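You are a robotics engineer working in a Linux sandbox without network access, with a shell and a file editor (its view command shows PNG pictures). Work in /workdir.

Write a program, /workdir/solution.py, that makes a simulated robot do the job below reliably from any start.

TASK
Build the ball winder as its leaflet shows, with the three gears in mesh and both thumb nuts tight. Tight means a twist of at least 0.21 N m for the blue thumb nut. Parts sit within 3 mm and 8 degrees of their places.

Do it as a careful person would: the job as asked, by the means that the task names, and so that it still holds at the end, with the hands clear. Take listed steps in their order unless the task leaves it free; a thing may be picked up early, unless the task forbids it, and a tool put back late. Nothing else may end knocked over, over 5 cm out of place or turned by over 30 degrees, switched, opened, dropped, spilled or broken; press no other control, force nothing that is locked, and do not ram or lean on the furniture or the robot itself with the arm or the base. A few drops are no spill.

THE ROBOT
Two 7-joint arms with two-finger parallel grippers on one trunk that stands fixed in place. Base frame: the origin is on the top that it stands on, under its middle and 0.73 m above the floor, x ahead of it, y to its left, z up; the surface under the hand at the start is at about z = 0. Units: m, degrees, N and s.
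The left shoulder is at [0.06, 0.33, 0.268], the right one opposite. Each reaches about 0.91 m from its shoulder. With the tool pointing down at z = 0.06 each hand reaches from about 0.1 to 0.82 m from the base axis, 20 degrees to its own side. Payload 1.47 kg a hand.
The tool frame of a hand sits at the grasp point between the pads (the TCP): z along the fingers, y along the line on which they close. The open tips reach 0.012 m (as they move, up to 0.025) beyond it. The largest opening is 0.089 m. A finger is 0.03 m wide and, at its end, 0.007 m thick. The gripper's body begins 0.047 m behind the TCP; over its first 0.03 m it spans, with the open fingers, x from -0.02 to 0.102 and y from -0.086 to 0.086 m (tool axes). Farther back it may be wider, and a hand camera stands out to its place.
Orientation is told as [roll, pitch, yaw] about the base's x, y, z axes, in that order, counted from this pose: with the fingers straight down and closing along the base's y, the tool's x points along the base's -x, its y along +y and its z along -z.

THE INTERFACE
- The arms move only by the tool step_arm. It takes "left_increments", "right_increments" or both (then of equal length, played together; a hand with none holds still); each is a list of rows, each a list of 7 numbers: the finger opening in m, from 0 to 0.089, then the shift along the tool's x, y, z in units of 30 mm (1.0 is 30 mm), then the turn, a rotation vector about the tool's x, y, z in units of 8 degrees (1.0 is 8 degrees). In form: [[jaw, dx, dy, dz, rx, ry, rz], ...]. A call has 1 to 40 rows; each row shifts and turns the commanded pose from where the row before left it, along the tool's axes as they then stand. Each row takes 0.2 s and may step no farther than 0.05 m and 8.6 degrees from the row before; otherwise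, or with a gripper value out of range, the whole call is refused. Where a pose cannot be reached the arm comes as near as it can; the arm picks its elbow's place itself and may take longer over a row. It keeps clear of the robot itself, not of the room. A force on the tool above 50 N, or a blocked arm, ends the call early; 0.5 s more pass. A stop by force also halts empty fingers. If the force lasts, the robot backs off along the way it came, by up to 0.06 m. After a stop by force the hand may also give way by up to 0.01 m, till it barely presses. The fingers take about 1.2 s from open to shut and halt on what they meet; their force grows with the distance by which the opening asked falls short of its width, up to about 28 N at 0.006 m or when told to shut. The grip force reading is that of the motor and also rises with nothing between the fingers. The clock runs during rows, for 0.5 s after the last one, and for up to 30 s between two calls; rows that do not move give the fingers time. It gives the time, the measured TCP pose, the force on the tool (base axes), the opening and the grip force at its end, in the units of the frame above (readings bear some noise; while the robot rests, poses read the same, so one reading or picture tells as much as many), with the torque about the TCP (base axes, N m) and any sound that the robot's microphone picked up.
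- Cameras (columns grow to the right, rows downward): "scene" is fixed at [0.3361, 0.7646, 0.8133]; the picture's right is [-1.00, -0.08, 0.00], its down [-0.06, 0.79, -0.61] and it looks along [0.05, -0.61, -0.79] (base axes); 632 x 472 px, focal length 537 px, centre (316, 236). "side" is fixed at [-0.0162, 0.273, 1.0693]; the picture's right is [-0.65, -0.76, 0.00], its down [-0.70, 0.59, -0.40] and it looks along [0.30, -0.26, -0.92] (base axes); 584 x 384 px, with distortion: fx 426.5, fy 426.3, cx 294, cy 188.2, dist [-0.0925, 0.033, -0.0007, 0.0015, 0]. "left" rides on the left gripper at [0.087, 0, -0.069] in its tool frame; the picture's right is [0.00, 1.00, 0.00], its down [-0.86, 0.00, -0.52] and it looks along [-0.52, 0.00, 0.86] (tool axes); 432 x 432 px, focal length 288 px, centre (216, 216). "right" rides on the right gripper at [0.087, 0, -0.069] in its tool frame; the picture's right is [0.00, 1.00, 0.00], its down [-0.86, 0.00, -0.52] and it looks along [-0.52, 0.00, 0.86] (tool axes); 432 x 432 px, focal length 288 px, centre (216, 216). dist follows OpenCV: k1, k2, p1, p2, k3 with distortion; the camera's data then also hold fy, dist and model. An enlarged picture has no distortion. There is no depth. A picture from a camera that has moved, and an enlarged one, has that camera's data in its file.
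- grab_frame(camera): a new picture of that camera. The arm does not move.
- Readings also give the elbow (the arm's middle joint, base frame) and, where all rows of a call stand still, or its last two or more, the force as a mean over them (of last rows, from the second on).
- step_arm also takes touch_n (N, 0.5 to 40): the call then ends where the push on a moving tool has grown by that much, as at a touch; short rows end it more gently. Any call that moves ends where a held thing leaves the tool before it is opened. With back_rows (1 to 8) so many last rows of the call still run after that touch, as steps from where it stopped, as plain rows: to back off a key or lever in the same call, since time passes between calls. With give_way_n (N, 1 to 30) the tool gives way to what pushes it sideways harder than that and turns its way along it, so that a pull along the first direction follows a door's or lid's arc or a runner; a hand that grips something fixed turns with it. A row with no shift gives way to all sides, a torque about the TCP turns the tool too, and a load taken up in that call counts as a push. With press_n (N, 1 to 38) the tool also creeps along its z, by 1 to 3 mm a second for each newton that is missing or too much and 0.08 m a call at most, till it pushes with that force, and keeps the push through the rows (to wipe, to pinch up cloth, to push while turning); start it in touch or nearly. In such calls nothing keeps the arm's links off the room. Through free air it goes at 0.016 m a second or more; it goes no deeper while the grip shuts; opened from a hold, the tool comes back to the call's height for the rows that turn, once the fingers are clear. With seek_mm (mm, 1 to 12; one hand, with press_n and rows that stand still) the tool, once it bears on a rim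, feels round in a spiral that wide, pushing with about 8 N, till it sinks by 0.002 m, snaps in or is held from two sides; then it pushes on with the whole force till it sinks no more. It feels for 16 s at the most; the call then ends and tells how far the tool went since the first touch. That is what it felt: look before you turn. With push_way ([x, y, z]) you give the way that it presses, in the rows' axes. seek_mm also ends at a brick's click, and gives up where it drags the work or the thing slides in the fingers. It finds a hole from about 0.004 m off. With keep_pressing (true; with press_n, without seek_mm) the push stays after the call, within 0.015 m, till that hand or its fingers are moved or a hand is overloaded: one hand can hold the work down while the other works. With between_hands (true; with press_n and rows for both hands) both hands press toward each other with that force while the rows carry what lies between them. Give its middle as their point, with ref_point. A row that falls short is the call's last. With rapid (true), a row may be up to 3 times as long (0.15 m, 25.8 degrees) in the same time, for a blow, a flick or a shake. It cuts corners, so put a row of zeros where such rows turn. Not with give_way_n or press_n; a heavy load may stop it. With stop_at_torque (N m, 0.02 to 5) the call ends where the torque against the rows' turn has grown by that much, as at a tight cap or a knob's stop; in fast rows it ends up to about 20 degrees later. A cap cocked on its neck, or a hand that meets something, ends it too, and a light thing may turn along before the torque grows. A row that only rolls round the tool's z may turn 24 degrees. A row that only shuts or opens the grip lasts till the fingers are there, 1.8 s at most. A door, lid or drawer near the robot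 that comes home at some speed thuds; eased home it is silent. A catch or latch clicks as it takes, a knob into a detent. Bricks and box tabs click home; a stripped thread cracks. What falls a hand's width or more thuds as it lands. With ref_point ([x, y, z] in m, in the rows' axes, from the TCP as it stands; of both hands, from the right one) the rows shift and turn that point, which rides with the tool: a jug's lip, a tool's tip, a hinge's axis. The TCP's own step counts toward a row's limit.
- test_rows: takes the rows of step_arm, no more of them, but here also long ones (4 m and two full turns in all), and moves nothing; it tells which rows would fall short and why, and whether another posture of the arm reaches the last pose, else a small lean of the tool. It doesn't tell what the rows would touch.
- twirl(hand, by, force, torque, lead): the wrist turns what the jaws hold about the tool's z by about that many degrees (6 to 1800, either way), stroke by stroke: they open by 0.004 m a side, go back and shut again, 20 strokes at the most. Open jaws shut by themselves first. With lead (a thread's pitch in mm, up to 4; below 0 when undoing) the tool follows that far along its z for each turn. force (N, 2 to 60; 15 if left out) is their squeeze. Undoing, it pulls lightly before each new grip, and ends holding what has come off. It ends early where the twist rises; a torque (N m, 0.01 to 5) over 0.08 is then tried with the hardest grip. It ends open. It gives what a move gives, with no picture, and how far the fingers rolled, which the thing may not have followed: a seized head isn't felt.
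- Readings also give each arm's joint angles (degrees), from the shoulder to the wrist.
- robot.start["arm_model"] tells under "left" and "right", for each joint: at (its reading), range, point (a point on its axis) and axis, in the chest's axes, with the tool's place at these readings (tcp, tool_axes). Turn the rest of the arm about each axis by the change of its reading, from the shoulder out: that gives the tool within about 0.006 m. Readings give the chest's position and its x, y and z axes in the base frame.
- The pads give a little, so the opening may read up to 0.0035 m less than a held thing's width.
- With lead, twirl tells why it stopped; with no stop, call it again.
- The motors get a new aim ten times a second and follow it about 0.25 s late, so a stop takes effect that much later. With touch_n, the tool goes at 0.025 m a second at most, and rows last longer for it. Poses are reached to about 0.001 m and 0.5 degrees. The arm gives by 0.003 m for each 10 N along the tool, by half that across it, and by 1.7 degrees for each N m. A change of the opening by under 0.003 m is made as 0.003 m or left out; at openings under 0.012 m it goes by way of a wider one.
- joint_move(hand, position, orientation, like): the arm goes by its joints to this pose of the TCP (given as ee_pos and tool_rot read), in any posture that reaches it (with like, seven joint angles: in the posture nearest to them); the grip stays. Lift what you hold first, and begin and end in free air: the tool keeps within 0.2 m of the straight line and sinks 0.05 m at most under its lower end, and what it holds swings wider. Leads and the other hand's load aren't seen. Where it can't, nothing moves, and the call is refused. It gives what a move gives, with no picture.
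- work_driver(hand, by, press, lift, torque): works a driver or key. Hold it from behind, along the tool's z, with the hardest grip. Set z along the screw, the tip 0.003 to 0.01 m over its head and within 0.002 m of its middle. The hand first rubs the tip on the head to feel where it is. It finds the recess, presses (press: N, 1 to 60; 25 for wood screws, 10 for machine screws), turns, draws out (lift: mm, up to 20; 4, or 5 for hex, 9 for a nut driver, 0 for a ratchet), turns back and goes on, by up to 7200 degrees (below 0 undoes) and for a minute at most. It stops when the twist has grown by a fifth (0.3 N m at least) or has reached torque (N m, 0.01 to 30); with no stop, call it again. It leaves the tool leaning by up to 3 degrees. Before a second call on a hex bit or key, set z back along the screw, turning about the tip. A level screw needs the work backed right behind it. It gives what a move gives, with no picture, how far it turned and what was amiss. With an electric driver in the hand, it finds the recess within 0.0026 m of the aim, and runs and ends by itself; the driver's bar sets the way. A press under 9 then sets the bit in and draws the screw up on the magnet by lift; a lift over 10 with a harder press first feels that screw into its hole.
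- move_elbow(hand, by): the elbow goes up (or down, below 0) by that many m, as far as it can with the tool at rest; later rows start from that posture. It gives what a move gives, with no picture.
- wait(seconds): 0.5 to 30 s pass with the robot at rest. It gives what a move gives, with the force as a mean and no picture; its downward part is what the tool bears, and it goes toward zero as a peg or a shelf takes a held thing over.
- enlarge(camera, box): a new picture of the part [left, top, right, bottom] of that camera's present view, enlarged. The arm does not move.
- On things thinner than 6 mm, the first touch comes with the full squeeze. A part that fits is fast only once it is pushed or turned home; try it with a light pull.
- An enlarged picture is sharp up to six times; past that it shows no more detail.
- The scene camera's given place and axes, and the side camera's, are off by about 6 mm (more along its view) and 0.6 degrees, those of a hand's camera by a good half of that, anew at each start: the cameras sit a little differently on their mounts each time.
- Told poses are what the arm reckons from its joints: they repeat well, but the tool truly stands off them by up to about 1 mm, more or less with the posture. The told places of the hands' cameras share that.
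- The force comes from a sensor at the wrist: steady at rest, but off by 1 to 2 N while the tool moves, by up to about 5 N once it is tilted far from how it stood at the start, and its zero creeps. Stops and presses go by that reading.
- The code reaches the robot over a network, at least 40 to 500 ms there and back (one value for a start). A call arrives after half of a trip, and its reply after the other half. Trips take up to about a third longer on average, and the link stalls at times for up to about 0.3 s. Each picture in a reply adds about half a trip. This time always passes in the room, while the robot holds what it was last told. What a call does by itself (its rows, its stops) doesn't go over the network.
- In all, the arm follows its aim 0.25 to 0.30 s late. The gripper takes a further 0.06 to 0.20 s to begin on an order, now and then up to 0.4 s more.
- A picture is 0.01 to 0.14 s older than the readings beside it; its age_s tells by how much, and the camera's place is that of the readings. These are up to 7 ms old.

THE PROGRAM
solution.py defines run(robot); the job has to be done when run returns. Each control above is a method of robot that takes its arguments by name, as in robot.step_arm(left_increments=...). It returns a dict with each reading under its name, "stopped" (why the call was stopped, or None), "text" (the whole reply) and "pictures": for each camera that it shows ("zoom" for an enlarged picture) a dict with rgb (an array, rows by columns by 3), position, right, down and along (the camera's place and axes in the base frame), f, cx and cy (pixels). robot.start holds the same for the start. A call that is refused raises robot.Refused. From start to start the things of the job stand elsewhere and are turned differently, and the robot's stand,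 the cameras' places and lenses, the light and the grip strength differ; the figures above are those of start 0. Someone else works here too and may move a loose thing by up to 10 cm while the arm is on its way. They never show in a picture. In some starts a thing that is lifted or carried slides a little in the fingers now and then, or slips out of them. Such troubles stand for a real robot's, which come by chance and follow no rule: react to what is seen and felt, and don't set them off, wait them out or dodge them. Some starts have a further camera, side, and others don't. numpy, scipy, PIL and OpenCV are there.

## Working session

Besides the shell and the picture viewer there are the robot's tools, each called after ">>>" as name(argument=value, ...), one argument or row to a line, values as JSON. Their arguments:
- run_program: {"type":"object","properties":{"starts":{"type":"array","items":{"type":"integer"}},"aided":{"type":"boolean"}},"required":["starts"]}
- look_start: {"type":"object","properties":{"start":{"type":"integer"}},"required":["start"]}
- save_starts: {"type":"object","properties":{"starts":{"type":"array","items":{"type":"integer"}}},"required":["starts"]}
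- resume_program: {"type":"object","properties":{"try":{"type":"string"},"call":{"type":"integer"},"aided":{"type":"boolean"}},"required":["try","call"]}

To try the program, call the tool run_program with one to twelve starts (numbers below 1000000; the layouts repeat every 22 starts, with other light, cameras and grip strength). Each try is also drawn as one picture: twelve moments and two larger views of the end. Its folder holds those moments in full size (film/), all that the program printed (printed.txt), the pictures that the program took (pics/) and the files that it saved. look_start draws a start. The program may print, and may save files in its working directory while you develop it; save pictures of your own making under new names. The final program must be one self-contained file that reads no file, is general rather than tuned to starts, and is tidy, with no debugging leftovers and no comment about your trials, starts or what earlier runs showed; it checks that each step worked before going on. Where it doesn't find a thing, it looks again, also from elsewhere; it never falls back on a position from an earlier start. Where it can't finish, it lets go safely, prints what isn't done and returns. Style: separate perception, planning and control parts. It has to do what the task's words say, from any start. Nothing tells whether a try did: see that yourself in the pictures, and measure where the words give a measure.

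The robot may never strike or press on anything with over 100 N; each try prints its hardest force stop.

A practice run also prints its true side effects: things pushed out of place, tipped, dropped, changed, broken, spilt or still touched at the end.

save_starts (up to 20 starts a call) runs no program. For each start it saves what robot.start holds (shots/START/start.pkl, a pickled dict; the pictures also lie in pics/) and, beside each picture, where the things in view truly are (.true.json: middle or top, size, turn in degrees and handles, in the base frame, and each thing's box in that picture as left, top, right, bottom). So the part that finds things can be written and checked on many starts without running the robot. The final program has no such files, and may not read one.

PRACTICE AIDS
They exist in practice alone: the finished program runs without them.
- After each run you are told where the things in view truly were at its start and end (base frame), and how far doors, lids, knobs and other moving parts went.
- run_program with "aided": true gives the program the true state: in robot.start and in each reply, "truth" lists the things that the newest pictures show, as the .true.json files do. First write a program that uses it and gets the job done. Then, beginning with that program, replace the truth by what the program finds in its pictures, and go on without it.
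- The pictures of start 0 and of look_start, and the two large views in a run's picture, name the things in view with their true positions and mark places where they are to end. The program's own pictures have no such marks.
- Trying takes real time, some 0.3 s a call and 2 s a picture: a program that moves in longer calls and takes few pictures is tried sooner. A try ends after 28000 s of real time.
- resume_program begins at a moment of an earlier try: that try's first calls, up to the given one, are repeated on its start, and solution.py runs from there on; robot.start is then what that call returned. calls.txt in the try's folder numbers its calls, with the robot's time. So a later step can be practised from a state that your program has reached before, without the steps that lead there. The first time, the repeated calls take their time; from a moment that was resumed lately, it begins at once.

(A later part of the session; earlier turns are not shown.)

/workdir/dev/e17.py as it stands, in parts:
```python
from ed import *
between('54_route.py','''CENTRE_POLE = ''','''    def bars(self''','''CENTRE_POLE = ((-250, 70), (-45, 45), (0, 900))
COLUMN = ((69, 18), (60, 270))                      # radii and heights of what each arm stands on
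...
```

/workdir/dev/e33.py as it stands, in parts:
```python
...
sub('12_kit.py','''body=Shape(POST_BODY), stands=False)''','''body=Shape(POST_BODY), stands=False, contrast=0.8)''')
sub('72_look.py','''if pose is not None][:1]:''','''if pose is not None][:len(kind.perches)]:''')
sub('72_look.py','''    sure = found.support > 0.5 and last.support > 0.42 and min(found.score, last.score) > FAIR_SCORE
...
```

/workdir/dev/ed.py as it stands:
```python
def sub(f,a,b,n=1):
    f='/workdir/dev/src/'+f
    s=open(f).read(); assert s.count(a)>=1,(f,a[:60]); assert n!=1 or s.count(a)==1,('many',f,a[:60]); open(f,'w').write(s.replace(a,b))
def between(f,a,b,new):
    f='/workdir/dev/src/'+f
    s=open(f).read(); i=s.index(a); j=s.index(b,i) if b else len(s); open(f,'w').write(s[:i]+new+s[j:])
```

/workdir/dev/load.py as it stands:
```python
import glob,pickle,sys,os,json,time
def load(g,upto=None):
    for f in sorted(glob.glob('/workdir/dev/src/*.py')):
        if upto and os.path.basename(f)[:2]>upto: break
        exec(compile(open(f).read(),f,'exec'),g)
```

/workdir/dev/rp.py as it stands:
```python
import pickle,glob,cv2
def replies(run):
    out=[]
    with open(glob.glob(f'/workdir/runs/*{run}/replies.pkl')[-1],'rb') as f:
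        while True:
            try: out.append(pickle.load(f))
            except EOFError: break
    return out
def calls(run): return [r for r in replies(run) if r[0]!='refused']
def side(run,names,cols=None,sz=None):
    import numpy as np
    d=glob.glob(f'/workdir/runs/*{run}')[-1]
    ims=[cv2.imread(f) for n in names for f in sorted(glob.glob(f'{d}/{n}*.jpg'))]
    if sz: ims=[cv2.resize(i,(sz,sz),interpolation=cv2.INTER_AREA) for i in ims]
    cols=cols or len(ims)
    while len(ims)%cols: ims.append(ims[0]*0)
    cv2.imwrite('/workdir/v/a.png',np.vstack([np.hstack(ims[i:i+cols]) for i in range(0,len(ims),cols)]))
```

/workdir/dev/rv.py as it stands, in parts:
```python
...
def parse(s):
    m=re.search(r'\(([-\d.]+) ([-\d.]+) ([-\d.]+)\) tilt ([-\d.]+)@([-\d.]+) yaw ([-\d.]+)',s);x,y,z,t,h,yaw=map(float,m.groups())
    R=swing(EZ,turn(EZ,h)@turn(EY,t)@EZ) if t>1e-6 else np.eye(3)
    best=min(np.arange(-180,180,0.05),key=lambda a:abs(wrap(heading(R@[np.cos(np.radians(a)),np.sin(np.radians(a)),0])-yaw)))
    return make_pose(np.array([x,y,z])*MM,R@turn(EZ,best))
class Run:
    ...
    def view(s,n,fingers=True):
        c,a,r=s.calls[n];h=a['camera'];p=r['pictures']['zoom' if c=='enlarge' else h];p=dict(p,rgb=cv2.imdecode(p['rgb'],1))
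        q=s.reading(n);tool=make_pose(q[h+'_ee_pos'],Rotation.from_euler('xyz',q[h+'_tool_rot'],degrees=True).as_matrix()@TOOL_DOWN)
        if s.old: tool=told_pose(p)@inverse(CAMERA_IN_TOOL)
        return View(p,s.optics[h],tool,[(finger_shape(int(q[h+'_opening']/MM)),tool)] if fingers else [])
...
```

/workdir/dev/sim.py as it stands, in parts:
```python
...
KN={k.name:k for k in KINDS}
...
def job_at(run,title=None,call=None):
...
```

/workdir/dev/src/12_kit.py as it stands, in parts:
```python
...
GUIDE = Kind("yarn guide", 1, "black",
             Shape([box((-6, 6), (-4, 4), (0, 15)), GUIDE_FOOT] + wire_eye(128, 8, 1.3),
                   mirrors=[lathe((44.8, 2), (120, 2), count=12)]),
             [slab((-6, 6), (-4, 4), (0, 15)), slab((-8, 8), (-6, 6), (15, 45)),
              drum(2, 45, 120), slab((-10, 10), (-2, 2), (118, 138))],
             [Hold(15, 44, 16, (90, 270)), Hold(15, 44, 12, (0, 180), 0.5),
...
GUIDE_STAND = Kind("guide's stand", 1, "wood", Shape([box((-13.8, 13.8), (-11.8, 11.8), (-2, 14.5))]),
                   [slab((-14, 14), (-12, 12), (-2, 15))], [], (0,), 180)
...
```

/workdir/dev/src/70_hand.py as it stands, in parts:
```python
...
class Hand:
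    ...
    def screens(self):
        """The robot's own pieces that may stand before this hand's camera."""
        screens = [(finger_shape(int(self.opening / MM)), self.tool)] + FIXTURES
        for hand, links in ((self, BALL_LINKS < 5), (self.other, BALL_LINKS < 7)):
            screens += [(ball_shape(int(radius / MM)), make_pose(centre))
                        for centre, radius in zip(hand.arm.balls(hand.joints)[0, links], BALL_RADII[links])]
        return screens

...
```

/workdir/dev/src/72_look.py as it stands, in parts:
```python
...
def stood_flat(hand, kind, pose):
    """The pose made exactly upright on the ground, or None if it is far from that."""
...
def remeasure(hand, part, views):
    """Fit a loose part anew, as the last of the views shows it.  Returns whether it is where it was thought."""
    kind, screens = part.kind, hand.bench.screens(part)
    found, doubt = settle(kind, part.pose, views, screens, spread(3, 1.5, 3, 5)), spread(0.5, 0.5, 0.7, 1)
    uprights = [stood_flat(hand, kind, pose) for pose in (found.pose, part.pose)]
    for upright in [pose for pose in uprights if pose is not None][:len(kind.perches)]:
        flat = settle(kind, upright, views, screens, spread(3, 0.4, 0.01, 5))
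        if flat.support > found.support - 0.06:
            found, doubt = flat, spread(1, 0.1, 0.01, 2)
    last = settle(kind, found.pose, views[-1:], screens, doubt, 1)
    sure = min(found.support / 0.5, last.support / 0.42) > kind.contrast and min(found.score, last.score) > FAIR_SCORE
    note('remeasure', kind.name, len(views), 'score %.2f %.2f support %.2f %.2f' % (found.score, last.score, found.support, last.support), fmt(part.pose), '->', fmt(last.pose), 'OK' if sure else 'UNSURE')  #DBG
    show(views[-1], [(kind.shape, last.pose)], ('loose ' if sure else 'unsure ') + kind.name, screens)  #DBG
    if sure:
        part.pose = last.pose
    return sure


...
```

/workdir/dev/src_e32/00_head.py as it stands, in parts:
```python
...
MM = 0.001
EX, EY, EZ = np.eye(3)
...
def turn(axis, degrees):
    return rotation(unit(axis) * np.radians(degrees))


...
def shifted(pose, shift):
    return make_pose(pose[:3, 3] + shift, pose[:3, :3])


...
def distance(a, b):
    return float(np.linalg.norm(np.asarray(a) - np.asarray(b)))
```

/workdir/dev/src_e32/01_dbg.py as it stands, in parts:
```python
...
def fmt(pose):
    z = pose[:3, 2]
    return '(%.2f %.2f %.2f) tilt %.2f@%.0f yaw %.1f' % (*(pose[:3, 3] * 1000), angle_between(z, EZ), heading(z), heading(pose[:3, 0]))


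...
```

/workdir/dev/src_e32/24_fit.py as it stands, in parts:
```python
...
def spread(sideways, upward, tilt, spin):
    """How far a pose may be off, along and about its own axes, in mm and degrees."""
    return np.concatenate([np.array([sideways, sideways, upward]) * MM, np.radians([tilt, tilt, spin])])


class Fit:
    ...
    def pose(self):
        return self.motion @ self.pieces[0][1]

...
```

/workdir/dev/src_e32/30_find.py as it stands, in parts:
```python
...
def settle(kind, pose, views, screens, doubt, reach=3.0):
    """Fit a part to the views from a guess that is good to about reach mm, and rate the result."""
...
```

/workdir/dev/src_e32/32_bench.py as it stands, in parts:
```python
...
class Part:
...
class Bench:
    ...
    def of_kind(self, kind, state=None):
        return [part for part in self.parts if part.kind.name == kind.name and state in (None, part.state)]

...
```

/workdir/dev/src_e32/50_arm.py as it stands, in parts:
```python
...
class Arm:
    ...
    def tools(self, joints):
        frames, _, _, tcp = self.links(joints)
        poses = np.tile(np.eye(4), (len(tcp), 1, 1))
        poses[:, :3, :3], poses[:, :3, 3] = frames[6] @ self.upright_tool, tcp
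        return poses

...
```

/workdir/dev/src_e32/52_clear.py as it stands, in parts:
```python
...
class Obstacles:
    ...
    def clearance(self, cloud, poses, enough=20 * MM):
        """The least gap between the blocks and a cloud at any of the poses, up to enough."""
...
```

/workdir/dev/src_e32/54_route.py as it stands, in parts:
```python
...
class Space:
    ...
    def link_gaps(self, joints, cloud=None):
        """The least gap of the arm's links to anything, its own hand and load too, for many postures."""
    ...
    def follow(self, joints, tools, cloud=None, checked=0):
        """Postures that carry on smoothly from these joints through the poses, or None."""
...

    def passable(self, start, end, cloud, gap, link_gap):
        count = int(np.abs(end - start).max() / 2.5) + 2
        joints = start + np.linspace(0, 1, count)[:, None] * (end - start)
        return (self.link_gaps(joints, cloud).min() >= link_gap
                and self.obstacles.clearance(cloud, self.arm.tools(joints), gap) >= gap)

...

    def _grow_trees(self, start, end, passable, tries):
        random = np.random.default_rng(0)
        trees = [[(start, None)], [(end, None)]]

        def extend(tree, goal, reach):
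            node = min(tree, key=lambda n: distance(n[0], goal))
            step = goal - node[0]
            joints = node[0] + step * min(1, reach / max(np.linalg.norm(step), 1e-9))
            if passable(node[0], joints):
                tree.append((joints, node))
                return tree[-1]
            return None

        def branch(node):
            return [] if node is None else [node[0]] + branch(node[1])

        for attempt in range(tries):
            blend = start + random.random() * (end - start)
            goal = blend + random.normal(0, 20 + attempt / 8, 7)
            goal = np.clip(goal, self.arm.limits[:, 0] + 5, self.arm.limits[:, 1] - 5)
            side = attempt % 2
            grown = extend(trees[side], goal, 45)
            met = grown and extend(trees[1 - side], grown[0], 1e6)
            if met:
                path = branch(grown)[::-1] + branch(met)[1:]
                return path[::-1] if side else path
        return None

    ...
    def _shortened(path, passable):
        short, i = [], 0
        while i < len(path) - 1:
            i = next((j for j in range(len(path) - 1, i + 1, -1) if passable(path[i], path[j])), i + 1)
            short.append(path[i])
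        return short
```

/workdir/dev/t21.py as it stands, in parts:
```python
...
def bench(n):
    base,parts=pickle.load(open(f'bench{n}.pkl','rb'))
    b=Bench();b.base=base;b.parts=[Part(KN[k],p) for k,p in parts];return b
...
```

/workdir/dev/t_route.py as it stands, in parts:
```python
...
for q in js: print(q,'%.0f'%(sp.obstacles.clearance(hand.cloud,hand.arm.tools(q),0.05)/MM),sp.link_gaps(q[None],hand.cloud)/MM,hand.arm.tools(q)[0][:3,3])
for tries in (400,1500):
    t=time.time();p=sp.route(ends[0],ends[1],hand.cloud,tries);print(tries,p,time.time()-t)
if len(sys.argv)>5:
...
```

```bash
cd /workdir/dev; cat > t_guide.py <<'E'
from sim import *
for run,n in (('042_start317',928),('041_start208',136),('036_start203',447),('041_start5017',514)):
    R=rv.Run(run);job,step=job_at(run,call=n-1)
    l=[l for l in R.notes if l.startswith('#%d remeasure'%n)][0];print(l)
    kind=KN[re.match(r'#\d+ remeasure ([a-z ]*?) \d',l)[1]];p0=rv.parse(l)
    part=min(job.bench.of_kind(kind,'loose'),key=lambda q:distance(q.pose[:3,3],p0[:3,3]));part.pose=p0
    for g in job.bench.of_kind(GUIDE): job.bench.parts.append(Part(GUIDE_STAND,g.pose,'prop'))
    v=R.view(n);hand=job.hands[R.calls[n][1]['camera']];sc=job.bench.screens(part)
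    f=settle(kind,p0,[v],sc,spread(3,1.5,3,5));print('free',fmt(f.pose),'%.2f'%f.support)
    up=stood_flat(hand,kind,p0);g=settle(kind,up,[v],sc,spread(3,0.4,0.01,5));print('flat',fmt(g.pose),'%.2f'%g.support)
    print('eye',v.eye)
    if kind is GUIDE:
        for z in (7,8,9,10,11.3,12.5):
            q=f.pose.copy();q[2,3]=z*MM;g=settle(kind,q,[v],sc,spread(3,0.01,1,5));print(z,fmt(g.pose),'%.2f'%g.support)
E
python3 t_guide.py; ls ../runs/042_start317/o092[89]* ../runs/042_start317/o093[01]*
```

```text
#928 remeasure yarn guide 1 score 0.68 0.69 support 0.83 0.85 (285.41 -290.03 11.12) tilt 0.22@164 yaw 89.8 -> (284.54 -290.31 8.28) tilt 0.14@154 yaw 89.9 OK
free (284.54 -290.30 8.48) tilt 0.12@155 yaw 89.90 0.84
flat (284.39 -290.31 10.98) tilt 0.01@177 yaw 90.11 0.75
eye [ 0.29 -0.3   0.3 ]
7 (284.51 -290.25 7.00) tilt 0.13@172 yaw 89.95 0.85
8 (284.53 -290.28 8.00) tilt 0.13@169 yaw 89.93 0.85
9 (284.52 -290.29 9.00) tilt 0.13@164 yaw 89.97 0.83
10 (284.52 -290.34 10.00) tilt 0.14@153 yaw 89.96 0.83
11.3 (284.53 -290.36 11.30) tilt 0.13@159 yaw 89.99 0.81
12.5 (284.53 -290.39 12.50) tilt 0.13@156 yaw 89.99 0.78
#136 remeasure brass bush 1 score 0.81 0.81 support 0.68 0.68 (463.89 121.92 9.26) tilt 0.03@-67 yaw 0.0 -> (462.51 120.26 6.07) tilt 1.09@76 yaw -0.0 OK
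free (462.52 120.31 6.29) tilt 1.06@74 yaw -0.00 0.68
flat (462.77 120.71 8.17) tilt 0.00@71 yaw -0.00 0.59
eye [0.51 0.2  0.26]
#447 remeasure washer 1 score 0.64 0.77 support 0.61 0.80 (174.95 180.37 17.30) tilt 0.02@26 yaw -0.0 -> (173.50 181.50 14.53) tilt 0.00@145 yaw 0.0 OK
free (171.81 182.45 13.28) tilt 1.82@157 yaw 0.01 0.65
flat (171.09 182.88 14.46) tilt 0.00@152 yaw 0.00 0.61
eye [0.28 0.12 0.21]
#514 remeasure washer 1 score 0.74 0.75 support 0.67 0.69 (225.06 20.03 17.35) tilt 0.03@-39 yaw 0.0 -> (222.43 18.50 9.27) tilt 0.00@25 yaw -0.0 OK
free (222.72 18.67 11.39) tilt 0.66@-152 yaw -0.00 0.66
flat (224.15 19.42 16.26) tilt 0.00@-141 yaw -0.00 0.68
eye [0.3  0.06 0.25]
../runs/042_start317/o0928_loose.jpg
../runs/042_start317/o0931_loose.jpg
```

```bash
cd /workdir/dev; cat > e34.py <<'E'
from ed import *
sub('72_look.py','''        if flat.support > found.support - 0.06:
''','''        sunk = np.clip((upright - found.pose)[2, 3] / MM, 0, 3)
        if flat.support > found.support - 0.06 - 0.04 * sunk:
''')
between('54_route.py','''    def passable(self, start, end''','''    def _grow_trees''','''    def passable(self, start, end, cloud, obstacles, gap, link_gap):
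        count = int(np.abs(end - start).max() / 2.5) + 2
        joints = start + np.linspace(0, 1, count)[:, None] * (end - start)
        return (self.link_gaps(joints, cloud).min() >= link_gap
                and obstacles.clearance(cloud, self.arm.tools(joints), gap) >= gap)

    def route(self, start, end, cloud):
        """Postures to pass through, joint by joint in straight lines, or None."""
        if self.obstacles.clearance(cloud, self.arm.tools(start)) < 0:
            free = self._way_out(start, cloud)
            rest = free is not None and self.route(free, end, cloud)
            return [free] + rest if rest else None
        ends = np.array([start, end])
        gap = min(self.TRAVEL_GAP, 0.8 * self.obstacles.clearance(cloud, self.arm.tools(ends)))
        link_gap = min(self.LINK_GAP, self.link_gaps(ends, cloud).min() - 2 * MM)
        for obstacles in (self.obstacles, self.things) if gap >= 0 else ():
            passable = functools.partial(self.passable, cloud=cloud, obstacles=obstacles, gap=gap, link_gap=link_gap)
            if path := self._plain_route(start, end, passable) or self._grow_trees(start, end, passable):
                return self._shortened(path, passable)
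        return None

    def _plain_route(self, start, end, passable):
        """A path straight across, or one that first goes up and at last comes down; or None."""
        if passable(start, end):
            return [start, end]
        for rise in (0.04, 0.08, 0.13, 0.2):
            raised = [self.follow(q, [shifted(self.arm.tools(q)[0], rise * k * EZ) for k in (0.5, 1)])
                      for q in (start, end)]
            if raised[0] is not None and raised[1] is not None:
                path = [start, raised[0][-1], raised[1][-1], end]
                if all(passable(a, b) for a, b in zip(path, path[1:])):
                    return path
        return None

    def _way_out(self, joints, cloud):
        """The nearest posture with some room round the hand, for a hand that starts without."""
        ways = [EZ] + [turn(EZ, angle) @ EX for angle in range(0, 360, 45)]
        for reach, way in itertools.product((0.02, 0.04, 0.07), ways):
            path = self.follow(joints, [shifted(self.arm.tools(joints)[0], reach * way)], checked=1)
            if path is not None and self.obstacles.clearance(cloud, self.arm.tools(path[-1])) > 8 * MM:
                return path[-1]
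        return None

''')
sub('54_route.py','''    def _grow_trees(self, start, end, passable, tries):
''','''    def _grow_trees(self, start, end, passable, tries=400):
        """A path where two random trees from its ends meet, or None."""
''')
E
python3 e34.py && python3 build.py; sed -i 's/^for tries in (400,1500):/for tries in (400,):/; s/hand.cloud,tries)/hand.cloud)/' t_route.py; python3 t_route.py 042_start323 476 left "thumb nut" | tail -2; python3 t_route.py 042_start308 696 left "winding spool" | tail -2; grep -n "\.route(\|passable" src/*.py | grep -v 54_route
```

```text
[ 37.27 -11.58   6.88 134.73 -12.92  64.6  125.  ] 25 [74.9] [0.35 0.11 0.19]
400 [array([ 48.9 ,  28.05,  23.43,  91.65,  -2.54,  50.36, -35.  ]), array([ 37.27, -11.58,   6.88, 134.73, -12.92,  64.6 , 125.  ])] 0.09947752952575684
[ 39.68  -5.56   8.56 130.49  21.37  41.53 -56.  ] 25 [74.71] [ 0.35 -0.06  0.22]
400 [array([ 39.68,  -5.56,   8.56, 130.49,  21.37,  41.53, -56.  ])] 2.260338306427002
src/70_hand.py:244:            path = self.airspace().route(self.joints, posture, self.cloud)
```

>>> run_program(
  starts=[329,331,334,335,336,338,341,344],
)

```text
start 329: the program ran to its end; ended at 2102 s after 1033 calls; force stops 0; side effects: none; picture: runs/043_start329/film.png
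truly, at the start (base frame, m): flanged brass bush middle [0.459, 0.087, 0.024], turned -70.0 degrees; flanged brass bush middle [0.202, 0.226, 0.024], turned -77.0 degrees; flanged brass bush middle [0.153, 0.0, 0.01], turned 89.0 degrees; large crank gear middle [0.401, 0.252, 0.035], turned 25.0 degrees; white idler gear middle [0.474, 0.429, 0.02], turned -113.0 degrees; black spool gear middle [0.215, 0.346, 0.023], turned -167.0 degrees; steel axle washer middle [0.225, 0.08, 0.019], turned -90.0 degrees; steel axle washer middle [0.225, 0.02, 0.019], turned -90.0 degrees; crank grip middle [0.525, 0.289, 0.037], turned -109.0 degrees; slanted spool head middle [0.432, -0.335, 0.064], turned -23.0 degrees; spool disc middle [0.468, -0.434, 0.019], turned 136.0 degrees; winding spool middle [0.531, -0.053, 0.048], turned 116.0 degrees; wire yarn guide middle [0.335, -0.39, 0.08], turned -90.0 degrees; green tension post middle [0.179, -0.309, 0.026], turned 155.0 degrees; green tension post middle [0.172, -0.217, 0.026], turned 146.0 degrees; blue thumb nut middle [0.166, -0.356, 0.014], turned 95.0 degrees
truly, at the end (base frame, m): flanged brass bush middle [0.355, -0.076, 0.044], turned 108.0 degrees; flanged brass bush middle [0.355, -0.023, 0.044], turned 28.0 degrees; flanged brass bush middle [0.355, 0.062, 0.044], turned -109.0 degrees; large crank gear middle [0.355, 0.062, 0.059], turned -91.0 degrees; white idler gear middle [0.355, -0.022, 0.045], turned -90.0 degrees; black spool gear middle [0.355, -0.076, 0.047], turned 0.0 degrees; steel axle washer middle [0.355, -0.023, 0.06], turned -116.0 degrees; steel axle washer middle [0.355, 0.062, 0.06], turned 29.0 degrees; crank grip middle [0.356, 0.103, 0.072], turned -49.0 degrees; slanted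 spool head middle [0.355, -0.08, 0.104], turned -90.0 degrees; spool disc middle [0.355, -0.08, 0.114], turned 46.0 degrees; winding spool middle [0.355, -0.101, 0.158], turned 24.0 degrees; wire yarn guide middle [0.3, -0.136, 0.083], turned -89.0 degrees; green tension post middle [0.293, -0.05, 0.04], turned -115.0 degrees; green tension post middle [0.293, -0.092, 0.04], turned -93.0 degrees; blue thumb nut middle [0.355, 0.062, 0.072], turned -34.0 degrees
The ball winder is built.

start 331: the program ran to its end; ended at 2037 s after 904 calls; force stops 0; side effects: none; picture: runs/043_start331/film.png
truly, at the start (base frame, m): flanged brass bush middle [0.208, 0.275, 0.024], turned 111.0 degrees; flanged brass bush middle [0.458, 0.159, 0.024], turned -129.0 degrees; flanged brass bush middle [0.171, 0.331, 0.019], turned 80.0 degrees; large crank gear middle [0.35, 0.26, 0.035], turned -90.0 degrees; white idler gear middle [0.443, 0.409, 0.022], turned -134.0 degrees; black spool gear middle [0.303, 0.433, 0.02], turned 96.0 degrees; steel axle washer middle [0.225, 0.08, 0.019], turned -90.0 degrees; steel axle washer middle [0.225, 0.02, 0.019], turned -90.0 degrees; crank grip middle [0.532, 0.338, 0.037], turned 111.0 degrees; slanted spool head middle [0.23, -0.423, 0.064], turned 152.0 degrees; spool disc middle [0.469, -0.273, 0.019], turned 93.0 degrees; winding spool middle [0.286, -0.23, 0.048], turned 104.0 degrees; wire yarn guide middle [0.335, -0.39, 0.08], turned -90.0 degrees; green tension post middle [0.466, -0.145, 0.035], turned 121.0 degrees; green tension post middle [0.472, -0.188, 0.035], turned -126.0 degrees; blue thumb nut middle [0.338, -0.188, 0.02], turned -62.0 degrees
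truly, at the end (base frame, m): flanged brass bush middle [0.355, -0.023, 0.044], turned -156.0 degrees; flanged brass bush middle [0.355, -0.076, 0.044], turned -159.0 degrees; flanged brass bush middle [0.355, 0.062, 0.044], turned -122.0 degrees; large crank gear middle [0.355, 0.061, 0.059], turned -91.0 degrees; white idler gear middle [0.355, -0.023, 0.045], turned -115.0 degrees; black spool gear middle [0.355, -0.075, 0.047], turned 89.0 degrees; steel axle washer middle [0.355, -0.023, 0.06], turned -135.0 degrees; steel axle washer middle [0.355, 0.062, 0.06], turned 112.0 degrees; crank grip middle [0.356, 0.102, 0.072], turned 91.0 degrees; slanted spool head middle [0.354, -0.079, 0.104], turned -91.0 degrees; spool disc middle [0.354, -0.08, 0.114], turned -12.0 degrees; winding spool middle [0.354, -0.1, 0.158], turned 12.0 degrees; wire yarn guide middle [0.299, -0.136, 0.083], turned -92.0 degrees; green tension post middle [0.293, -0.092, 0.04], turned -137.0 degrees; green tension post middle [0.293, -0.05, 0.04], turned -126.0 degrees; blue thumb nut middle [0.355, 0.062, 0.072], turned 109.0 degrees
The ball winder is built.

start 334: the program ran to its end; ended at 1591 s after 862 calls; force stops 0; side effects: none; picture: runs/043_start334/film.png
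truly, at the start (base frame, m): flanged brass bush middle [0.187, 0.22, 0.024], turned 124.0 degrees; flanged brass bush middle [0.17, 0.114, 0.015], turned -179.0 degrees; flanged brass bush middle [0.423, 0.116, 0.024], turned 153.0 degrees; large crank gear middle [0.366, 0.354, 0.035], turned 178.0 degrees; white idler gear middle [0.487, 0.196, 0.022], turned 87.0 degrees; black spool gear middle [0.226, 0.297, 0.023], turned 18.0 degrees; steel axle washer middle [0.225, 0.03, 0.019], turned -90.0 degrees; steel axle washer middle [0.225, -0.03, 0.019], turned -90.0 degrees; crank grip middle [0.529, 0.299, 0.037], turned 86.0 degrees; slanted spool head middle [0.535, -0.367, 0.064], turned 145.0 degrees; spool disc middle [0.302, -0.319, 0.019], turned -145.0 degrees; winding spool middle [0.484, -0.302, 0.048], turned -110.0 degrees; wire yarn guide middle [0.335, -0.44, 0.08], turned -90.0 degrees; green tension post middle [0.501, -0.192, 0.035], turned -16.0 degrees; green tension post middle [0.173, -0.42, 0.026], turned 171.0 degrees; blue thumb nut middle [0.174, -0.135, 0.014], turned -18.0 degrees
truly, at the end (base frame, m): flanged brass bush middle [0.355, 0.012, 0.044], turned -132.0 degrees; flanged brass bush middle [0.355, -0.073, 0.044], turned 92.0 degrees; flanged brass bush middle [0.355, -0.125, 0.044], turned -63.0 degrees; large crank gear middle [0.355, 0.012, 0.059], turned -91.0 degrees; white idler gear middle [0.355, -0.072, 0.045], turned -64.0 degrees; black spool gear middle [0.355, -0.126, 0.047], turned 90.0 degrees; steel axle washer middle [0.355, 0.012, 0.06], turned 148.0 degrees; steel axle washer middle [0.355, -0.073, 0.06], turned -45.0 degrees; crank grip middle [0.355, 0.053, 0.072], turned 25.0 degrees; slanted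 spool head middle [0.355, -0.13, 0.104], turned -90.0 degrees; spool disc middle [0.356, -0.13, 0.114], turned -147.0 degrees; winding spool middle [0.355, -0.151, 0.158], turned 53.0 degrees; wire yarn guide middle [0.299, -0.187, 0.083], turned -90.0 degrees; green tension post middle [0.293, -0.142, 0.04], turned 59.0 degrees; green tension post middle [0.293, -0.1, 0.04], turned -38.0 degrees; blue thumb nut middle [0.355, 0.012, 0.072], turned 10.0 degrees
The ball winder is built.

start 335: the program ran to its end; ended at 2441 s after 1124 calls; force stops 0; side effects: none; picture: runs/043_start335/film.png
truly, at the start (base frame, m): flanged brass bush middle [0.179, 0.507, 0.024], turned -156.0 degrees; flanged brass bush middle [0.23, 0.455, 0.024], turned -5.0 degrees; flanged brass bush middle [0.428, 0.106, 0.024], turned -42.0 degrees; large crank gear middle [0.415, 0.319, 0.035], turned 2.0 degrees; white idler gear middle [0.47, 0.471, 0.022], turned -112.0 degrees; black spool gear middle [0.254, 0.535, 0.02], turned 98.0 degrees; steel axle washer middle [0.175, 0.18, 0.019], turned -90.0 degrees; steel axle washer middle [0.175, 0.12, 0.019], turned -90.0 degrees; crank grip middle [0.325, 0.514, 0.037], turned 63.0 degrees; slanted spool head middle [0.353, -0.203, 0.064], turned 17.0 degrees; spool disc middle [0.443, -0.015, 0.019], turned -96.0 degrees; winding spool middle [0.225, -0.258, 0.048], turned -93.0 degrees; wire yarn guide middle [0.285, -0.29, 0.08], turned -90.0 degrees; green tension post middle [0.31, -0.095, 0.035], turned 145.0 degrees; green tension post middle [0.18, -0.181, 0.035], turned 165.0 degrees; blue thumb nut middle [0.121, 0.201, 0.012], turned -130.0 degrees
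truly, at the end (base frame, m): flanged brass bush middle [0.306, 0.024, 0.044], turned 45.0 degrees; large crank gear middle [0.306, 0.162, 0.059], turned -91.0 degrees; white idler gear middle [0.305, 0.076, 0.045], turned -66.0 degrees; black spool gear middle [0.306, 0.025, 0.047], turned -179.0 degrees; steel axle washer middle [0.306, 0.162, 0.06], turned -137.0 degrees; steel axle washer middle [0.306, 0.077, 0.06], turned 22.0 degrees; crank grip middle [0.307, 0.203, 0.072], turned -46.0 degrees; slanted spool head middle [0.306, 0.021, 0.104], turned -89.0 degrees; spool disc middle [0.306, 0.021, 0.114], turned -175.0 degrees; winding spool middle [0.306, 0.0, 0.158], turned -111.0 degrees; wire yarn guide middle [0.25, -0.037, 0.083], turned 88.0 degrees; green tension post middle [0.243, 0.007, 0.04], turned 41.0 degrees; green tension post middle [0.244, 0.05, 0.04], turned -17.0 degrees; blue thumb nut middle [0.305, 0.162, 0.072], turned 150.0 degrees; blue thumb nut middle [0.306, 0.077, 0.072], turned 151.0 degrees
The ball winder is built.

start 336: the program ran to its end; ended at 1500 s after 788 calls; force stops 0; side effects: none; picture: runs/043_start336/film.png
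truly, at the start (base frame, m): flanged brass bush middle [0.358, 0.36, 0.024], turned 129.0 degrees; flanged brass bush middle [0.529, 0.293, 0.024], turned 113.0 degrees; flanged brass bush middle [0.448, 0.288, 0.024], turned -109.0 degrees; large crank gear middle [0.35, 0.26, 0.035], turned -90.0 degrees; white idler gear middle [0.19, 0.305, 0.022], turned -2.0 degrees; black spool gear middle [0.201, 0.215, 0.023], turned 87.0 degrees; steel axle washer middle [0.225, 0.08, 0.019], turned -90.0 degrees; steel axle washer middle [0.225, 0.02, 0.019], turned -90.0 degrees; crank grip middle [0.258, 0.348, 0.037], turned -98.0 degrees; slanted spool head middle [0.467, -0.168, 0.064], turned 19.0 degrees; spool disc middle [0.484, -0.434, 0.019], turned -117.0 degrees; winding spool middle [0.531, -0.285, 0.048], turned 148.0 degrees; wire yarn guide middle [0.335, -0.39, 0.08], turned -90.0 degrees; green tension post middle [0.229, -0.296, 0.035], turned -14.0 degrees; green tension post middle [0.28, -0.427, 0.035], turned 50.0 degrees; blue thumb nut middle [0.384, -0.205, 0.02], turned -36.0 degrees
truly, at the end (base frame, m): flanged brass bush middle [0.355, 0.062, 0.044], turned 128.0 degrees; large crank gear middle [0.355, 0.062, 0.059], turned -91.0 degrees; white idler gear middle [0.355, -0.023, 0.045], turned 90.0 degrees; black spool gear middle [0.355, -0.075, 0.047], turned 90.0 degrees; steel axle washer middle [0.354, -0.023, 0.06], turned -135.0 degrees; steel axle washer middle [0.355, 0.062, 0.06], turned 45.0 degrees; crank grip middle [0.356, 0.104, 0.072], turned 97.0 degrees; slanted spool head middle [0.355, -0.079, 0.104], turned -90.0 degrees; spool disc middle [0.355, -0.08, 0.114], turned 168.0 degrees; winding spool middle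 [0.355, -0.1, 0.158], turned -29.0 degrees; wire yarn guide middle [0.299, -0.136, 0.083], turned -91.0 degrees; green tension post middle [0.293, -0.092, 0.04], turned 136.0 degrees; green tension post middle [0.293, -0.049, 0.04], turned 50.0 degrees; blue thumb nut middle [0.355, -0.022, 0.072], turned -9.0 degrees; blue thumb nut middle [0.355, 0.062, 0.072], turned 35.0 degrees
The ball winder is built.

start 338: the program ran to its end; ended at 1640 s after 811 calls; force stops 0; side effects: none; picture: runs/043_start338/film.png
truly, at the start (base frame, m): flanged brass bush middle [0.367, 0.363, 0.024], turned -53.0 degrees; flanged brass bush middle [0.537, 0.407, 0.024], turned -20.0 degrees; flanged brass bush middle [0.503, 0.094, 0.024], turned -95.0 degrees; large crank gear middle [0.446, 0.247, 0.035], turned 91.0 degrees; white idler gear middle [0.248, 0.405, 0.022], turned -46.0 degrees; black spool gear middle [0.254, 0.297, 0.023], turned 34.0 degrees; steel axle washer middle [0.225, 0.08, 0.019], turned -90.0 degrees; steel axle washer middle [0.225, 0.02, 0.019], turned -90.0 degrees; crank grip middle [0.234, 0.196, 0.037], turned -19.0 degrees; slanted spool head middle [0.504, -0.052, 0.064], turned 103.0 degrees; spool disc middle [0.532, -0.332, 0.019], turned -7.0 degrees; winding spool middle [0.291, -0.377, 0.048], turned 132.0 degrees; wire yarn guide middle [0.335, -0.39, 0.08], turned -90.0 degrees; green tension post middle [0.239, -0.399, 0.035], turned 149.0 degrees; green tension post middle [0.399, -0.447, 0.026], turned -78.0 degrees; blue thumb nut middle [0.405, -0.251, 0.02], turned 80.0 degrees
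truly, at the end (base frame, m): flanged brass bush middle [0.355, 0.062, 0.044], turned -138.0 degrees; flanged brass bush middle [0.355, -0.076, 0.044], turned 9.0 degrees; flanged brass bush middle [0.355, -0.023, 0.044], turned 101.0 degrees; large crank gear middle [0.355, 0.061, 0.059], turned -89.0 degrees; white idler gear middle [0.355, -0.024, 0.045], turned -168.0 degrees; black spool gear middle [0.356, -0.076, 0.047], turned 91.0 degrees; steel axle washer middle [0.355, -0.023, 0.06], turned -135.0 degrees; steel axle washer middle [0.355, 0.062, 0.06], turned 46.0 degrees; crank grip middle [0.355, 0.103, 0.072], turned -33.0 degrees; slanted spool head middle [0.356, -0.08, 0.104], turned -89.0 degrees; spool disc middle [0.355, -0.08, 0.114], turned -96.0 degrees; winding spool middle [0.356, -0.101, 0.158], turned 121.0 degrees; wire yarn guide middle [0.299, -0.136, 0.083], turned -90.0 degrees; green tension post middle [0.293, -0.05, 0.04], turned -16.0 degrees; green tension post middle [0.293, -0.093, 0.04], turned 147.0 degrees; blue thumb nut middle [0.355, -0.023, 0.072], turned 92.0 degrees
The ball winder is built.

start 341: the program ran to its end; ended at 2112 s after 944 calls; force stops 0; side effects: none; picture: runs/043_start341/film.png
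truly, at the start (base frame, m): flanged brass bush middle [0.151, 0.275, 0.01], turned -135.0 degrees; flanged brass bush middle [0.478, 0.216, 0.024], turned 49.0 degrees; flanged brass bush middle [0.386, 0.388, 0.024], turned -164.0 degrees; large crank gear middle [0.338, 0.3, 0.035], turned -91.0 degrees; white idler gear middle [0.509, 0.428, 0.022], turned -132.0 degrees; black spool gear middle [0.415, 0.457, 0.023], turned 9.0 degrees; steel axle washer middle [0.225, 0.13, 0.019], turned -90.0 degrees; steel axle washer middle [0.225, 0.07, 0.019], turned -90.0 degrees; crank grip middle [0.273, 0.416, 0.037], turned -42.0 degrees; slanted spool head middle [0.461, -0.224, 0.064], turned 109.0 degrees; spool disc middle [0.423, -0.386, 0.019], turned 4.0 degrees; winding spool middle [0.275, -0.214, 0.048], turned -36.0 degrees; wire yarn guide middle [0.335, -0.34, 0.08], turned -90.0 degrees; green tension post middle [0.485, -0.046, 0.035], turned -44.0 degrees; green tension post middle [0.509, -0.078, 0.035], turned 172.0 degrees; blue thumb nut middle [0.3, -0.267, 0.02], turned -106.0 degrees
truly, at the end (base frame, m): flanged brass bush middle [0.355, 0.112, 0.044], turned 145.0 degrees; flanged brass bush middle [0.355, -0.026, 0.044], turned 168.0 degrees; flanged brass bush middle [0.355, 0.027, 0.044], turned 137.0 degrees; large crank gear middle [0.355, 0.111, 0.059], turned -90.0 degrees; white idler gear middle [0.354, 0.027, 0.045], turned -142.0 degrees; black spool gear middle [0.355, -0.025, 0.047], turned 90.0 degrees; steel axle washer middle [0.355, 0.112, 0.06], turned -135.0 degrees; steel axle washer middle [0.355, 0.027, 0.06], turned -136.0 degrees; crank grip middle [0.354, 0.152, 0.072], turned -101.0 degrees; slanted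 spool head middle [0.356, -0.029, 0.104], turned -90.0 degrees; spool disc middle [0.356, -0.03, 0.114], turned -133.0 degrees; winding spool middle [0.356, -0.05, 0.158], turned -95.0 degrees; wire yarn guide middle [0.298, -0.086, 0.083], turned 90.0 degrees; green tension post middle [0.292, -0.043, 0.04], turned 46.0 degrees; green tension post middle [0.293, 0.0, 0.04], turned 172.0 degrees; blue thumb nut middle [0.355, 0.112, 0.072], turned -167.0 degrees
The ball winder is built.

start 344: the program ran to its end; ended at 1443 s after 788 calls; force stops 0; side effects: none; picture: runs/043_start344/film.png
truly, at the start (base frame, m): flanged brass bush middle [0.451, 0.274, 0.024], turned 0.0 degrees; flanged brass bush middle [0.512, 0.248, 0.024], turned -89.0 degrees; flanged brass bush middle [0.186, 0.361, 0.024], turned 101.0 degrees; large crank gear middle [0.35, 0.26, 0.035], turned -90.0 degrees; white idler gear middle [0.536, 0.383, 0.022], turned -62.0 degrees; black spool gear middle [0.371, 0.383, 0.023], turned -79.0 degrees; steel axle washer middle [0.225, 0.08, 0.019], turned -90.0 degrees; steel axle washer middle [0.225, 0.02, 0.019], turned -90.0 degrees; crank grip middle [0.523, 0.094, 0.037], turned -92.0 degrees; slanted spool head middle [0.192, -0.228, 0.064], turned 152.0 degrees; spool disc middle [0.448, -0.423, 0.019], turned 11.0 degrees; winding spool middle [0.531, -0.263, 0.048], turned 61.0 degrees; wire yarn guide middle [0.335, -0.39, 0.08], turned -90.0 degrees; green tension post middle [0.331, -0.437, 0.035], turned -104.0 degrees; green tension post middle [0.327, -0.188, 0.035], turned 75.0 degrees; blue thumb nut middle [0.201, -0.135, 0.02], turned -22.0 degrees
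truly, at the end (base frame, m): flanged brass bush middle [0.355, -0.023, 0.044], turned -15.0 degrees; flanged brass bush middle [0.355, -0.076, 0.044], turned -74.0 degrees; flanged brass bush middle [0.355, 0.062, 0.044], turned -95.0 degrees; large crank gear middle [0.355, 0.062, 0.059], turned -90.0 degrees; white idler gear middle [0.355, -0.023, 0.045], turned -38.0 degrees; black spool gear middle [0.355, -0.076, 0.047], turned 89.0 degrees; steel axle washer middle [0.355, -0.023, 0.06], turned 91.0 degrees; steel axle washer middle [0.355, 0.062, 0.06], turned 29.0 degrees; crank grip middle [0.355, 0.103, 0.072], turned -62.0 degrees; slanted spool head middle [0.355, -0.08, 0.104], turned -91.0 degrees; spool disc middle [0.355, -0.08, 0.114], turned -152.0 degrees; winding spool middle [0.355, -0.101, 0.158], turned 43.0 degrees; wire yarn guide middle [0.299, -0.136, 0.083], turned -91.0 degrees; green tension post middle [0.293, -0.05, 0.04], turned -29.0 degrees; green tension post middle [0.293, -0.092, 0.04], turned 105.0 degrees; blue thumb nut middle [0.355, -0.023, 0.072], turned -150.0 degrees
The ball winder is built.
```

```bash
cd /workdir/runs; ls -ld --time-style=full-iso 042_* 043_* ../dev/e34.py | awk '{print $7,$9}' | cut -c1-8,19-; grep -E "TROUBLE|RECOVER|SHOVE|CRASH|UNSURE|gone|MISS|try_travel" 043_*/notes.txt | cut -c1-170; grep -c "torque asked" 043_*/notes.txt
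```

```text
23:08:50 ../dev/e34.py
23:02:59 042_start308
23:00:45 042_start310
23:04:30 042_start317
23:03:26 042_start320
22:59:25 042_start323
23:03:48 042_start325
23:04:09 042_start326
23:03:19 042_start5063
23:40:43 043_start329
23:37:10 043_start331
23:33:12 043_start334
01:00:02 043_start335
23:31:41 043_start336
23:33:44 043_start338
23:40:31 043_start341
23:31:54 043_start344
043_start331/notes.txt:#272 TROUBLE the brass bush slipped from the fingers
043_start335/notes.txt:#581 TROUBLE the thumb nut does not sit right
043_start335/notes.txt:#691 TROUBLE the crank grip does not sit right
043_start335/notes.txt:#716 TROUBLE there is no way to take the crank grip
043_start335/notes.txt:#726 SHOVE crank grip right (298.67 202.64 132.15) tilt 160.00@90 yaw -9.4 [-0. -0. -1.] [9.55 54.16 0.00]
043_start335/notes.txt:#737 TROUBLE there is no way to take the crank grip
043_start335/notes.txt:#783 TROUBLE there is no way to take the crank grip
043_start335/notes.txt:#889 TROUBLE the spool disc slipped from the fingers
043_start329/notes.txt:2
043_start331/notes.txt:2
043_start334/notes.txt:2
043_start335/notes.txt:3
043_start336/notes.txt:2
043_start338/notes.txt:2
043_start341/notes.txt:2
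043_start344/notes.txt:2
```

```bash
cd /workdir/dev; cat build.py; python3 build.py --final; wc /workdir/solution.py; sed -n 1,260p /workdir/solution.py
```

```text
import glob,sys,os,re
final='--final' in sys.argv
files=[f for f in sorted(glob.glob('/workdir/dev/src/*.py')) if not (final and 'dbg' in f)]
s=''.join(open(f).read() for f in files)
if final: s=''.join(l for l in s.splitlines(True) if not l.rstrip().endswith('#DBG'))
for extra in sys.argv[1:]:
    if extra!='--final': s+='\n\n'+open(extra).read()
compile(s,'solution.py','exec')
open('/workdir/solution.py','w').write(s)
  3114  18366 148718 /workdir/solution.py
"""Build the ball winder from its kit with the two-arm robot.

The file is laid out in five parts:

  KIT         the shapes of the parts and where they sit on the base
  PERCEPTION  finding and measuring things in the hand cameras' pictures
  PLANNING    arm kinematics, clearances, choice of grips and viewpoints
  CONTROL     moving the hands, gripping, setting in, screwing
  JOB         the leaflet's steps, each one checked before the next

Lengths are in metres and angles in degrees.  A pose is a 4 x 4 matrix in the
robot's base frame unless its name says otherwise.
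"""
import contextlib
import functools
import itertools
from dataclasses import dataclass, field

import cv2
import numpy as np
from scipy.spatial import ConvexHull
from scipy.spatial.distance import cdist
from scipy.spatial.transform import Rotation

MM = 0.001
EX, EY, EZ = np.eye(3)
HANDS = ("left", "right")


def unit(v):
    v = np.asarray(v, float)
    return v / np.maximum(np.linalg.norm(v, axis=-1, keepdims=True), 1e-12)


def rotation(rotvec):
    """Rotation matrix of a rotation vector in radians."""
    return cv2.Rodrigues(np.asarray(rotvec, float))[0]


def rotvec(matrix):
    return Rotation.from_matrix(matrix).as_rotvec()


def turn(axis, degrees):
    return rotation(unit(axis) * np.radians(degrees))


def swing(a, b):
    """The shortest rotation that takes direction a to direction b."""
    axis = np.cross(unit(a), unit(b))
    if np.linalg.norm(axis) < 1e-9:
        axis = np.cross(a, EX if abs(unit(a)[0]) < 0.9 else EY)
    return turn(axis, angle_between(a, b))


def angle_between(a, b):
    return float(np.degrees(np.arccos(np.clip(unit(a) @ unit(b), -1, 1))))


def heading(v):
    return float(np.degrees(np.arctan2(v[1], v[0])))


def wrap(degrees, period=360.0):
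    return (degrees + period / 2) % period - period / 2


def make_pose(position=(0, 0, 0), matrix=np.eye(3)):
    pose = np.eye(4)
    pose[:3, :3], pose[:3, 3] = matrix, position
    return pose


def inverse(pose):
    return make_pose(-pose[:3, :3].T @ pose[:3, 3], pose[:3, :3].T)


def apply(pose, points):
    return np.asarray(points, float) @ pose[:3, :3].T + pose[:3, 3]


def shifted(pose, shift):
    return make_pose(pose[:3, 3] + shift, pose[:3, :3])


def turned(pose, matrix, pivot):
    return make_pose(pivot + matrix @ (pose[:3, 3] - pivot), matrix @ pose[:3, :3])


def spun(pose, degrees):
    """The pose turned about its own z axis."""
    return pose @ make_pose(matrix=turn(EZ, degrees))


def distance(a, b):
    return float(np.linalg.norm(np.asarray(a) - np.asarray(b)))


# =============================================================================
# KIT
# =============================================================================

def ring(radius, z, count=48):
    a = np.arange(count) * 2 * np.pi / count
    return np.stack([radius * np.cos(a), radius * np.sin(a), np.full(count, z)], 1)


def lathe(*profile, count=48):
    """Corners of a convex turned solid; the profile is (z, radius) pairs in mm."""
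    return np.vstack([ring(r, z, count) for z, r in profile]) * MM


def prism(outline, bottom, top):
    """Corners of an upright convex prism; sizes in mm."""
    return np.array([(x, y, z) for x, y in outline for z in (bottom, top)], float) * MM


def box(xs, ys, zs):
    return prism(list(itertools.product(xs, ys)), *zs)


def rounded_box(half_x, half_y, radius, bottom, top):
    arc = [(half_x + radius * (np.cos(a) - 1), half_y + radius * (np.sin(a) - 1))
           for a in np.linspace(0, np.pi / 2, 5)]
    return prism([(i * x, j * y) for x, y in arc for i in (1, -1) for j in (1, -1)], bottom, top)


def circle(radius, z):
    return ring(radius, z) * MM


def mouth(radius):
    """The rim of a bore in a part's underside."""
    return circle(radius, 0)[::-1]


def rectangle(half_x, half_y, z):
    return np.array([(half_x, half_y, z), (-half_x, half_y, z),
                     (-half_x, -half_y, z), (half_x, -half_y, z)]) * MM


class Shape:
    """A union of convex solids, with the rims of its holes drawn on them.

    Each rim is a closed polygon that runs anticlockwise seen from outside.  Mirrors are
    further solids that show their surroundings, so that their edges may well not be seen.
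    """

    def __init__(self, solids, rims=(), spacing=1.5 * MM, mirrors=()):
        self.solids = [np.asarray(s, float) for s in (*solids, *mirrors)]
        hulls = [ConvexHull(s) for s in self.solids]
        planes = [h.equations[np.unique(h.equations.round(5) + 0.0, axis=0, return_index=True)[1]]
                  for h in hulls]
        self.planes = np.vstack(planes)
        self.first_plane = np.cumsum([0] + [len(p) for p in planes[:-1]])
        self.corners = np.vstack(self.solids)
        self.low, self.high = self.corners.min(0), self.corners.max(0)
        self.middle = (self.low + self.high) / 2
        self.reach = np.linalg.norm(self.corners - self.middle, axis=1).max()
        edges = [self._hull_edges(h) for h in hulls] + [self._rim_edges(r) for r in rims]
        self._sample_edges(*(np.concatenate(e) for e in zip(*edges)), spacing)
        self.plain = Shape(solids, spacing=1).depth(self.points) > -0.1 * MM if mirrors else np.ones(len(self.points), bool)

    @staticmethod
    def _hull_edges(hull):
        face, corner = np.nonzero(hull.neighbors > np.arange(len(hull.neighbors))[:, None])
        left, right = hull.equations[face, :3], hull.equations[hull.neighbors[face, corner], :3]
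        start = hull.points[hull.simplices[face, (corner + 1) % 3]]
        end = hull.points[hull.simplices[face, (corner + 2) % 3]]
        bent = (left * right).sum(1) < 0.9999
        return start[bent], end[bent], left[bent], right[bent]

    @staticmethod
    def _rim_edges(rim):
        normal = np.tile(unit(np.cross(rim[1] - rim[0], rim[2] - rim[1])), (len(rim), 1))
        return rim, np.roll(rim, -1, axis=0), normal, normal

    def _sample_edges(self, start, end, left, right, spacing):
        length = np.linalg.norm(end - start, axis=1)
        count = np.ceil(length / spacing + 0.0137).astype(int)
        edge = np.repeat(np.arange(len(count)), count)
        along = (np.concatenate([np.arange(n) for n in count]) + 0.5) / count[edge]
        points = start[edge] + along[:, None] * (end - start)[edge]
        left, right = left[edge], right[edge]
        bend = (left * right).sum(1)
        is_rim = bend > 0.99999
        buried = np.zeros(len(points), bool)
        for out, into in ((left, right), (right, left)):
            slide = unit(out - into * bend[:, None])
            buried |= self.depth(points + 0.1 * MM * slide - 0.002 * MM * into) > 0
            buried |= self.depth(points - 0.1 * MM * slide + 0.002 * MM * into) > 0
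        keep = is_rim | ~buried
        self.points, self.left, self.right = points[keep], left[keep], right[keep]
        self.tangents = unit(end - start)[edge][keep]
        self.lengths = (length / count)[edge][keep]
        self.on_rim, self.sharp = is_rim[keep], (is_rim | (bend < np.cos(np.radians(25))))[keep]

    def depth(self, points):
        """How far inside the shape each point lies; below zero outside."""
        heights = points @ self.planes[:, :3].T + self.planes[:, 3]
        return -np.maximum.reduceat(heights, self.first_plane, axis=1).min(1)

    def may_hide(self, eye, centre, radius):
        """A quick test of whether the shape can stand between the eye and a ball."""
        shares = np.linspace(0, 1, 40)
        sight = eye + shares[:, None] * (centre - eye)
        return bool((self.depth(sight) > -radius * shares - distance(eye, centre) / 78).any())

    def crossings(self, eye, points, margin):
        """Whether the shape lies before, and whether behind, each point seen from the eye."""
        normals = self.planes[:, :3].T.astype(np.float32)
        room = -(eye @ normals + self.planes[:, 3] - margin).astype(np.float32)
        rate = (points - eye).astype(np.float32) @ normals
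        at = room / np.where(np.abs(rate) < 1e-12, 1e-12, rate)
        enter = np.maximum.reduceat(np.where(rate < 0, at, 0), self.first_plane, axis=1)
        leave = np.minimum.reduceat(np.where(rate < 0, 9, at), self.first_plane, axis=1)
        hit = enter < leave
        return (hit & (enter < 1)).any(1), (hit & (leave > 1)).any(1)

    def visible_edges(self, eye):
        """The edge samples seen from the eye, and for each whether it is on the outline."""
        sight = eye - self.points
        left, right = (self.left * sight).sum(1) > 0, (self.right * sight).sum(1) > 0
        index = np.flatnonzero((left != right) | (left & right & self.sharp))
        before, behind = self.crossings(eye, self.points[index], -0.04 * MM)
        outline = (left != right)[index] & ~behind
        return index[~before], outline[~before]


@dataclass
class Block:
    """A box, or a cylinder about its z axis, that the robot has to keep clear of."""
    pose: np.ndarray
    half: tuple
    round: bool = False
    padding: float = 0.0

    def at(self, pose, padding=0.0):
        return Block(pose @ self.pose, self.half, self.round, self.padding + padding)


def slab(xs, ys, zs):
    """A box between these limits in mm."""
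    limits = np.array([xs, ys, zs]) * MM
    return Block(make_pose(limits.mean(1)), tuple(np.ptp(limits, axis=1) / 2))


def drum(radius, bottom, top, x=0.0, y=0.0):
    """An upright cylinder; sizes in mm."""
    centre = np.array([x, y, (bottom + top) / 2]) * MM
    return Block(make_pose(centre), (radius * MM, radius * MM, (top - bottom) / 2 * MM), True)


def moved(corners, x=0.0, y=0.0, z=0.0):
    return corners + np.array([x, y, z]) * MM


def toothed_disc(teeth):
    """A gear's body: module 4, 12 mm thick, with a tooth on its x axis."""
    pitch = 2.0 * teeth
```

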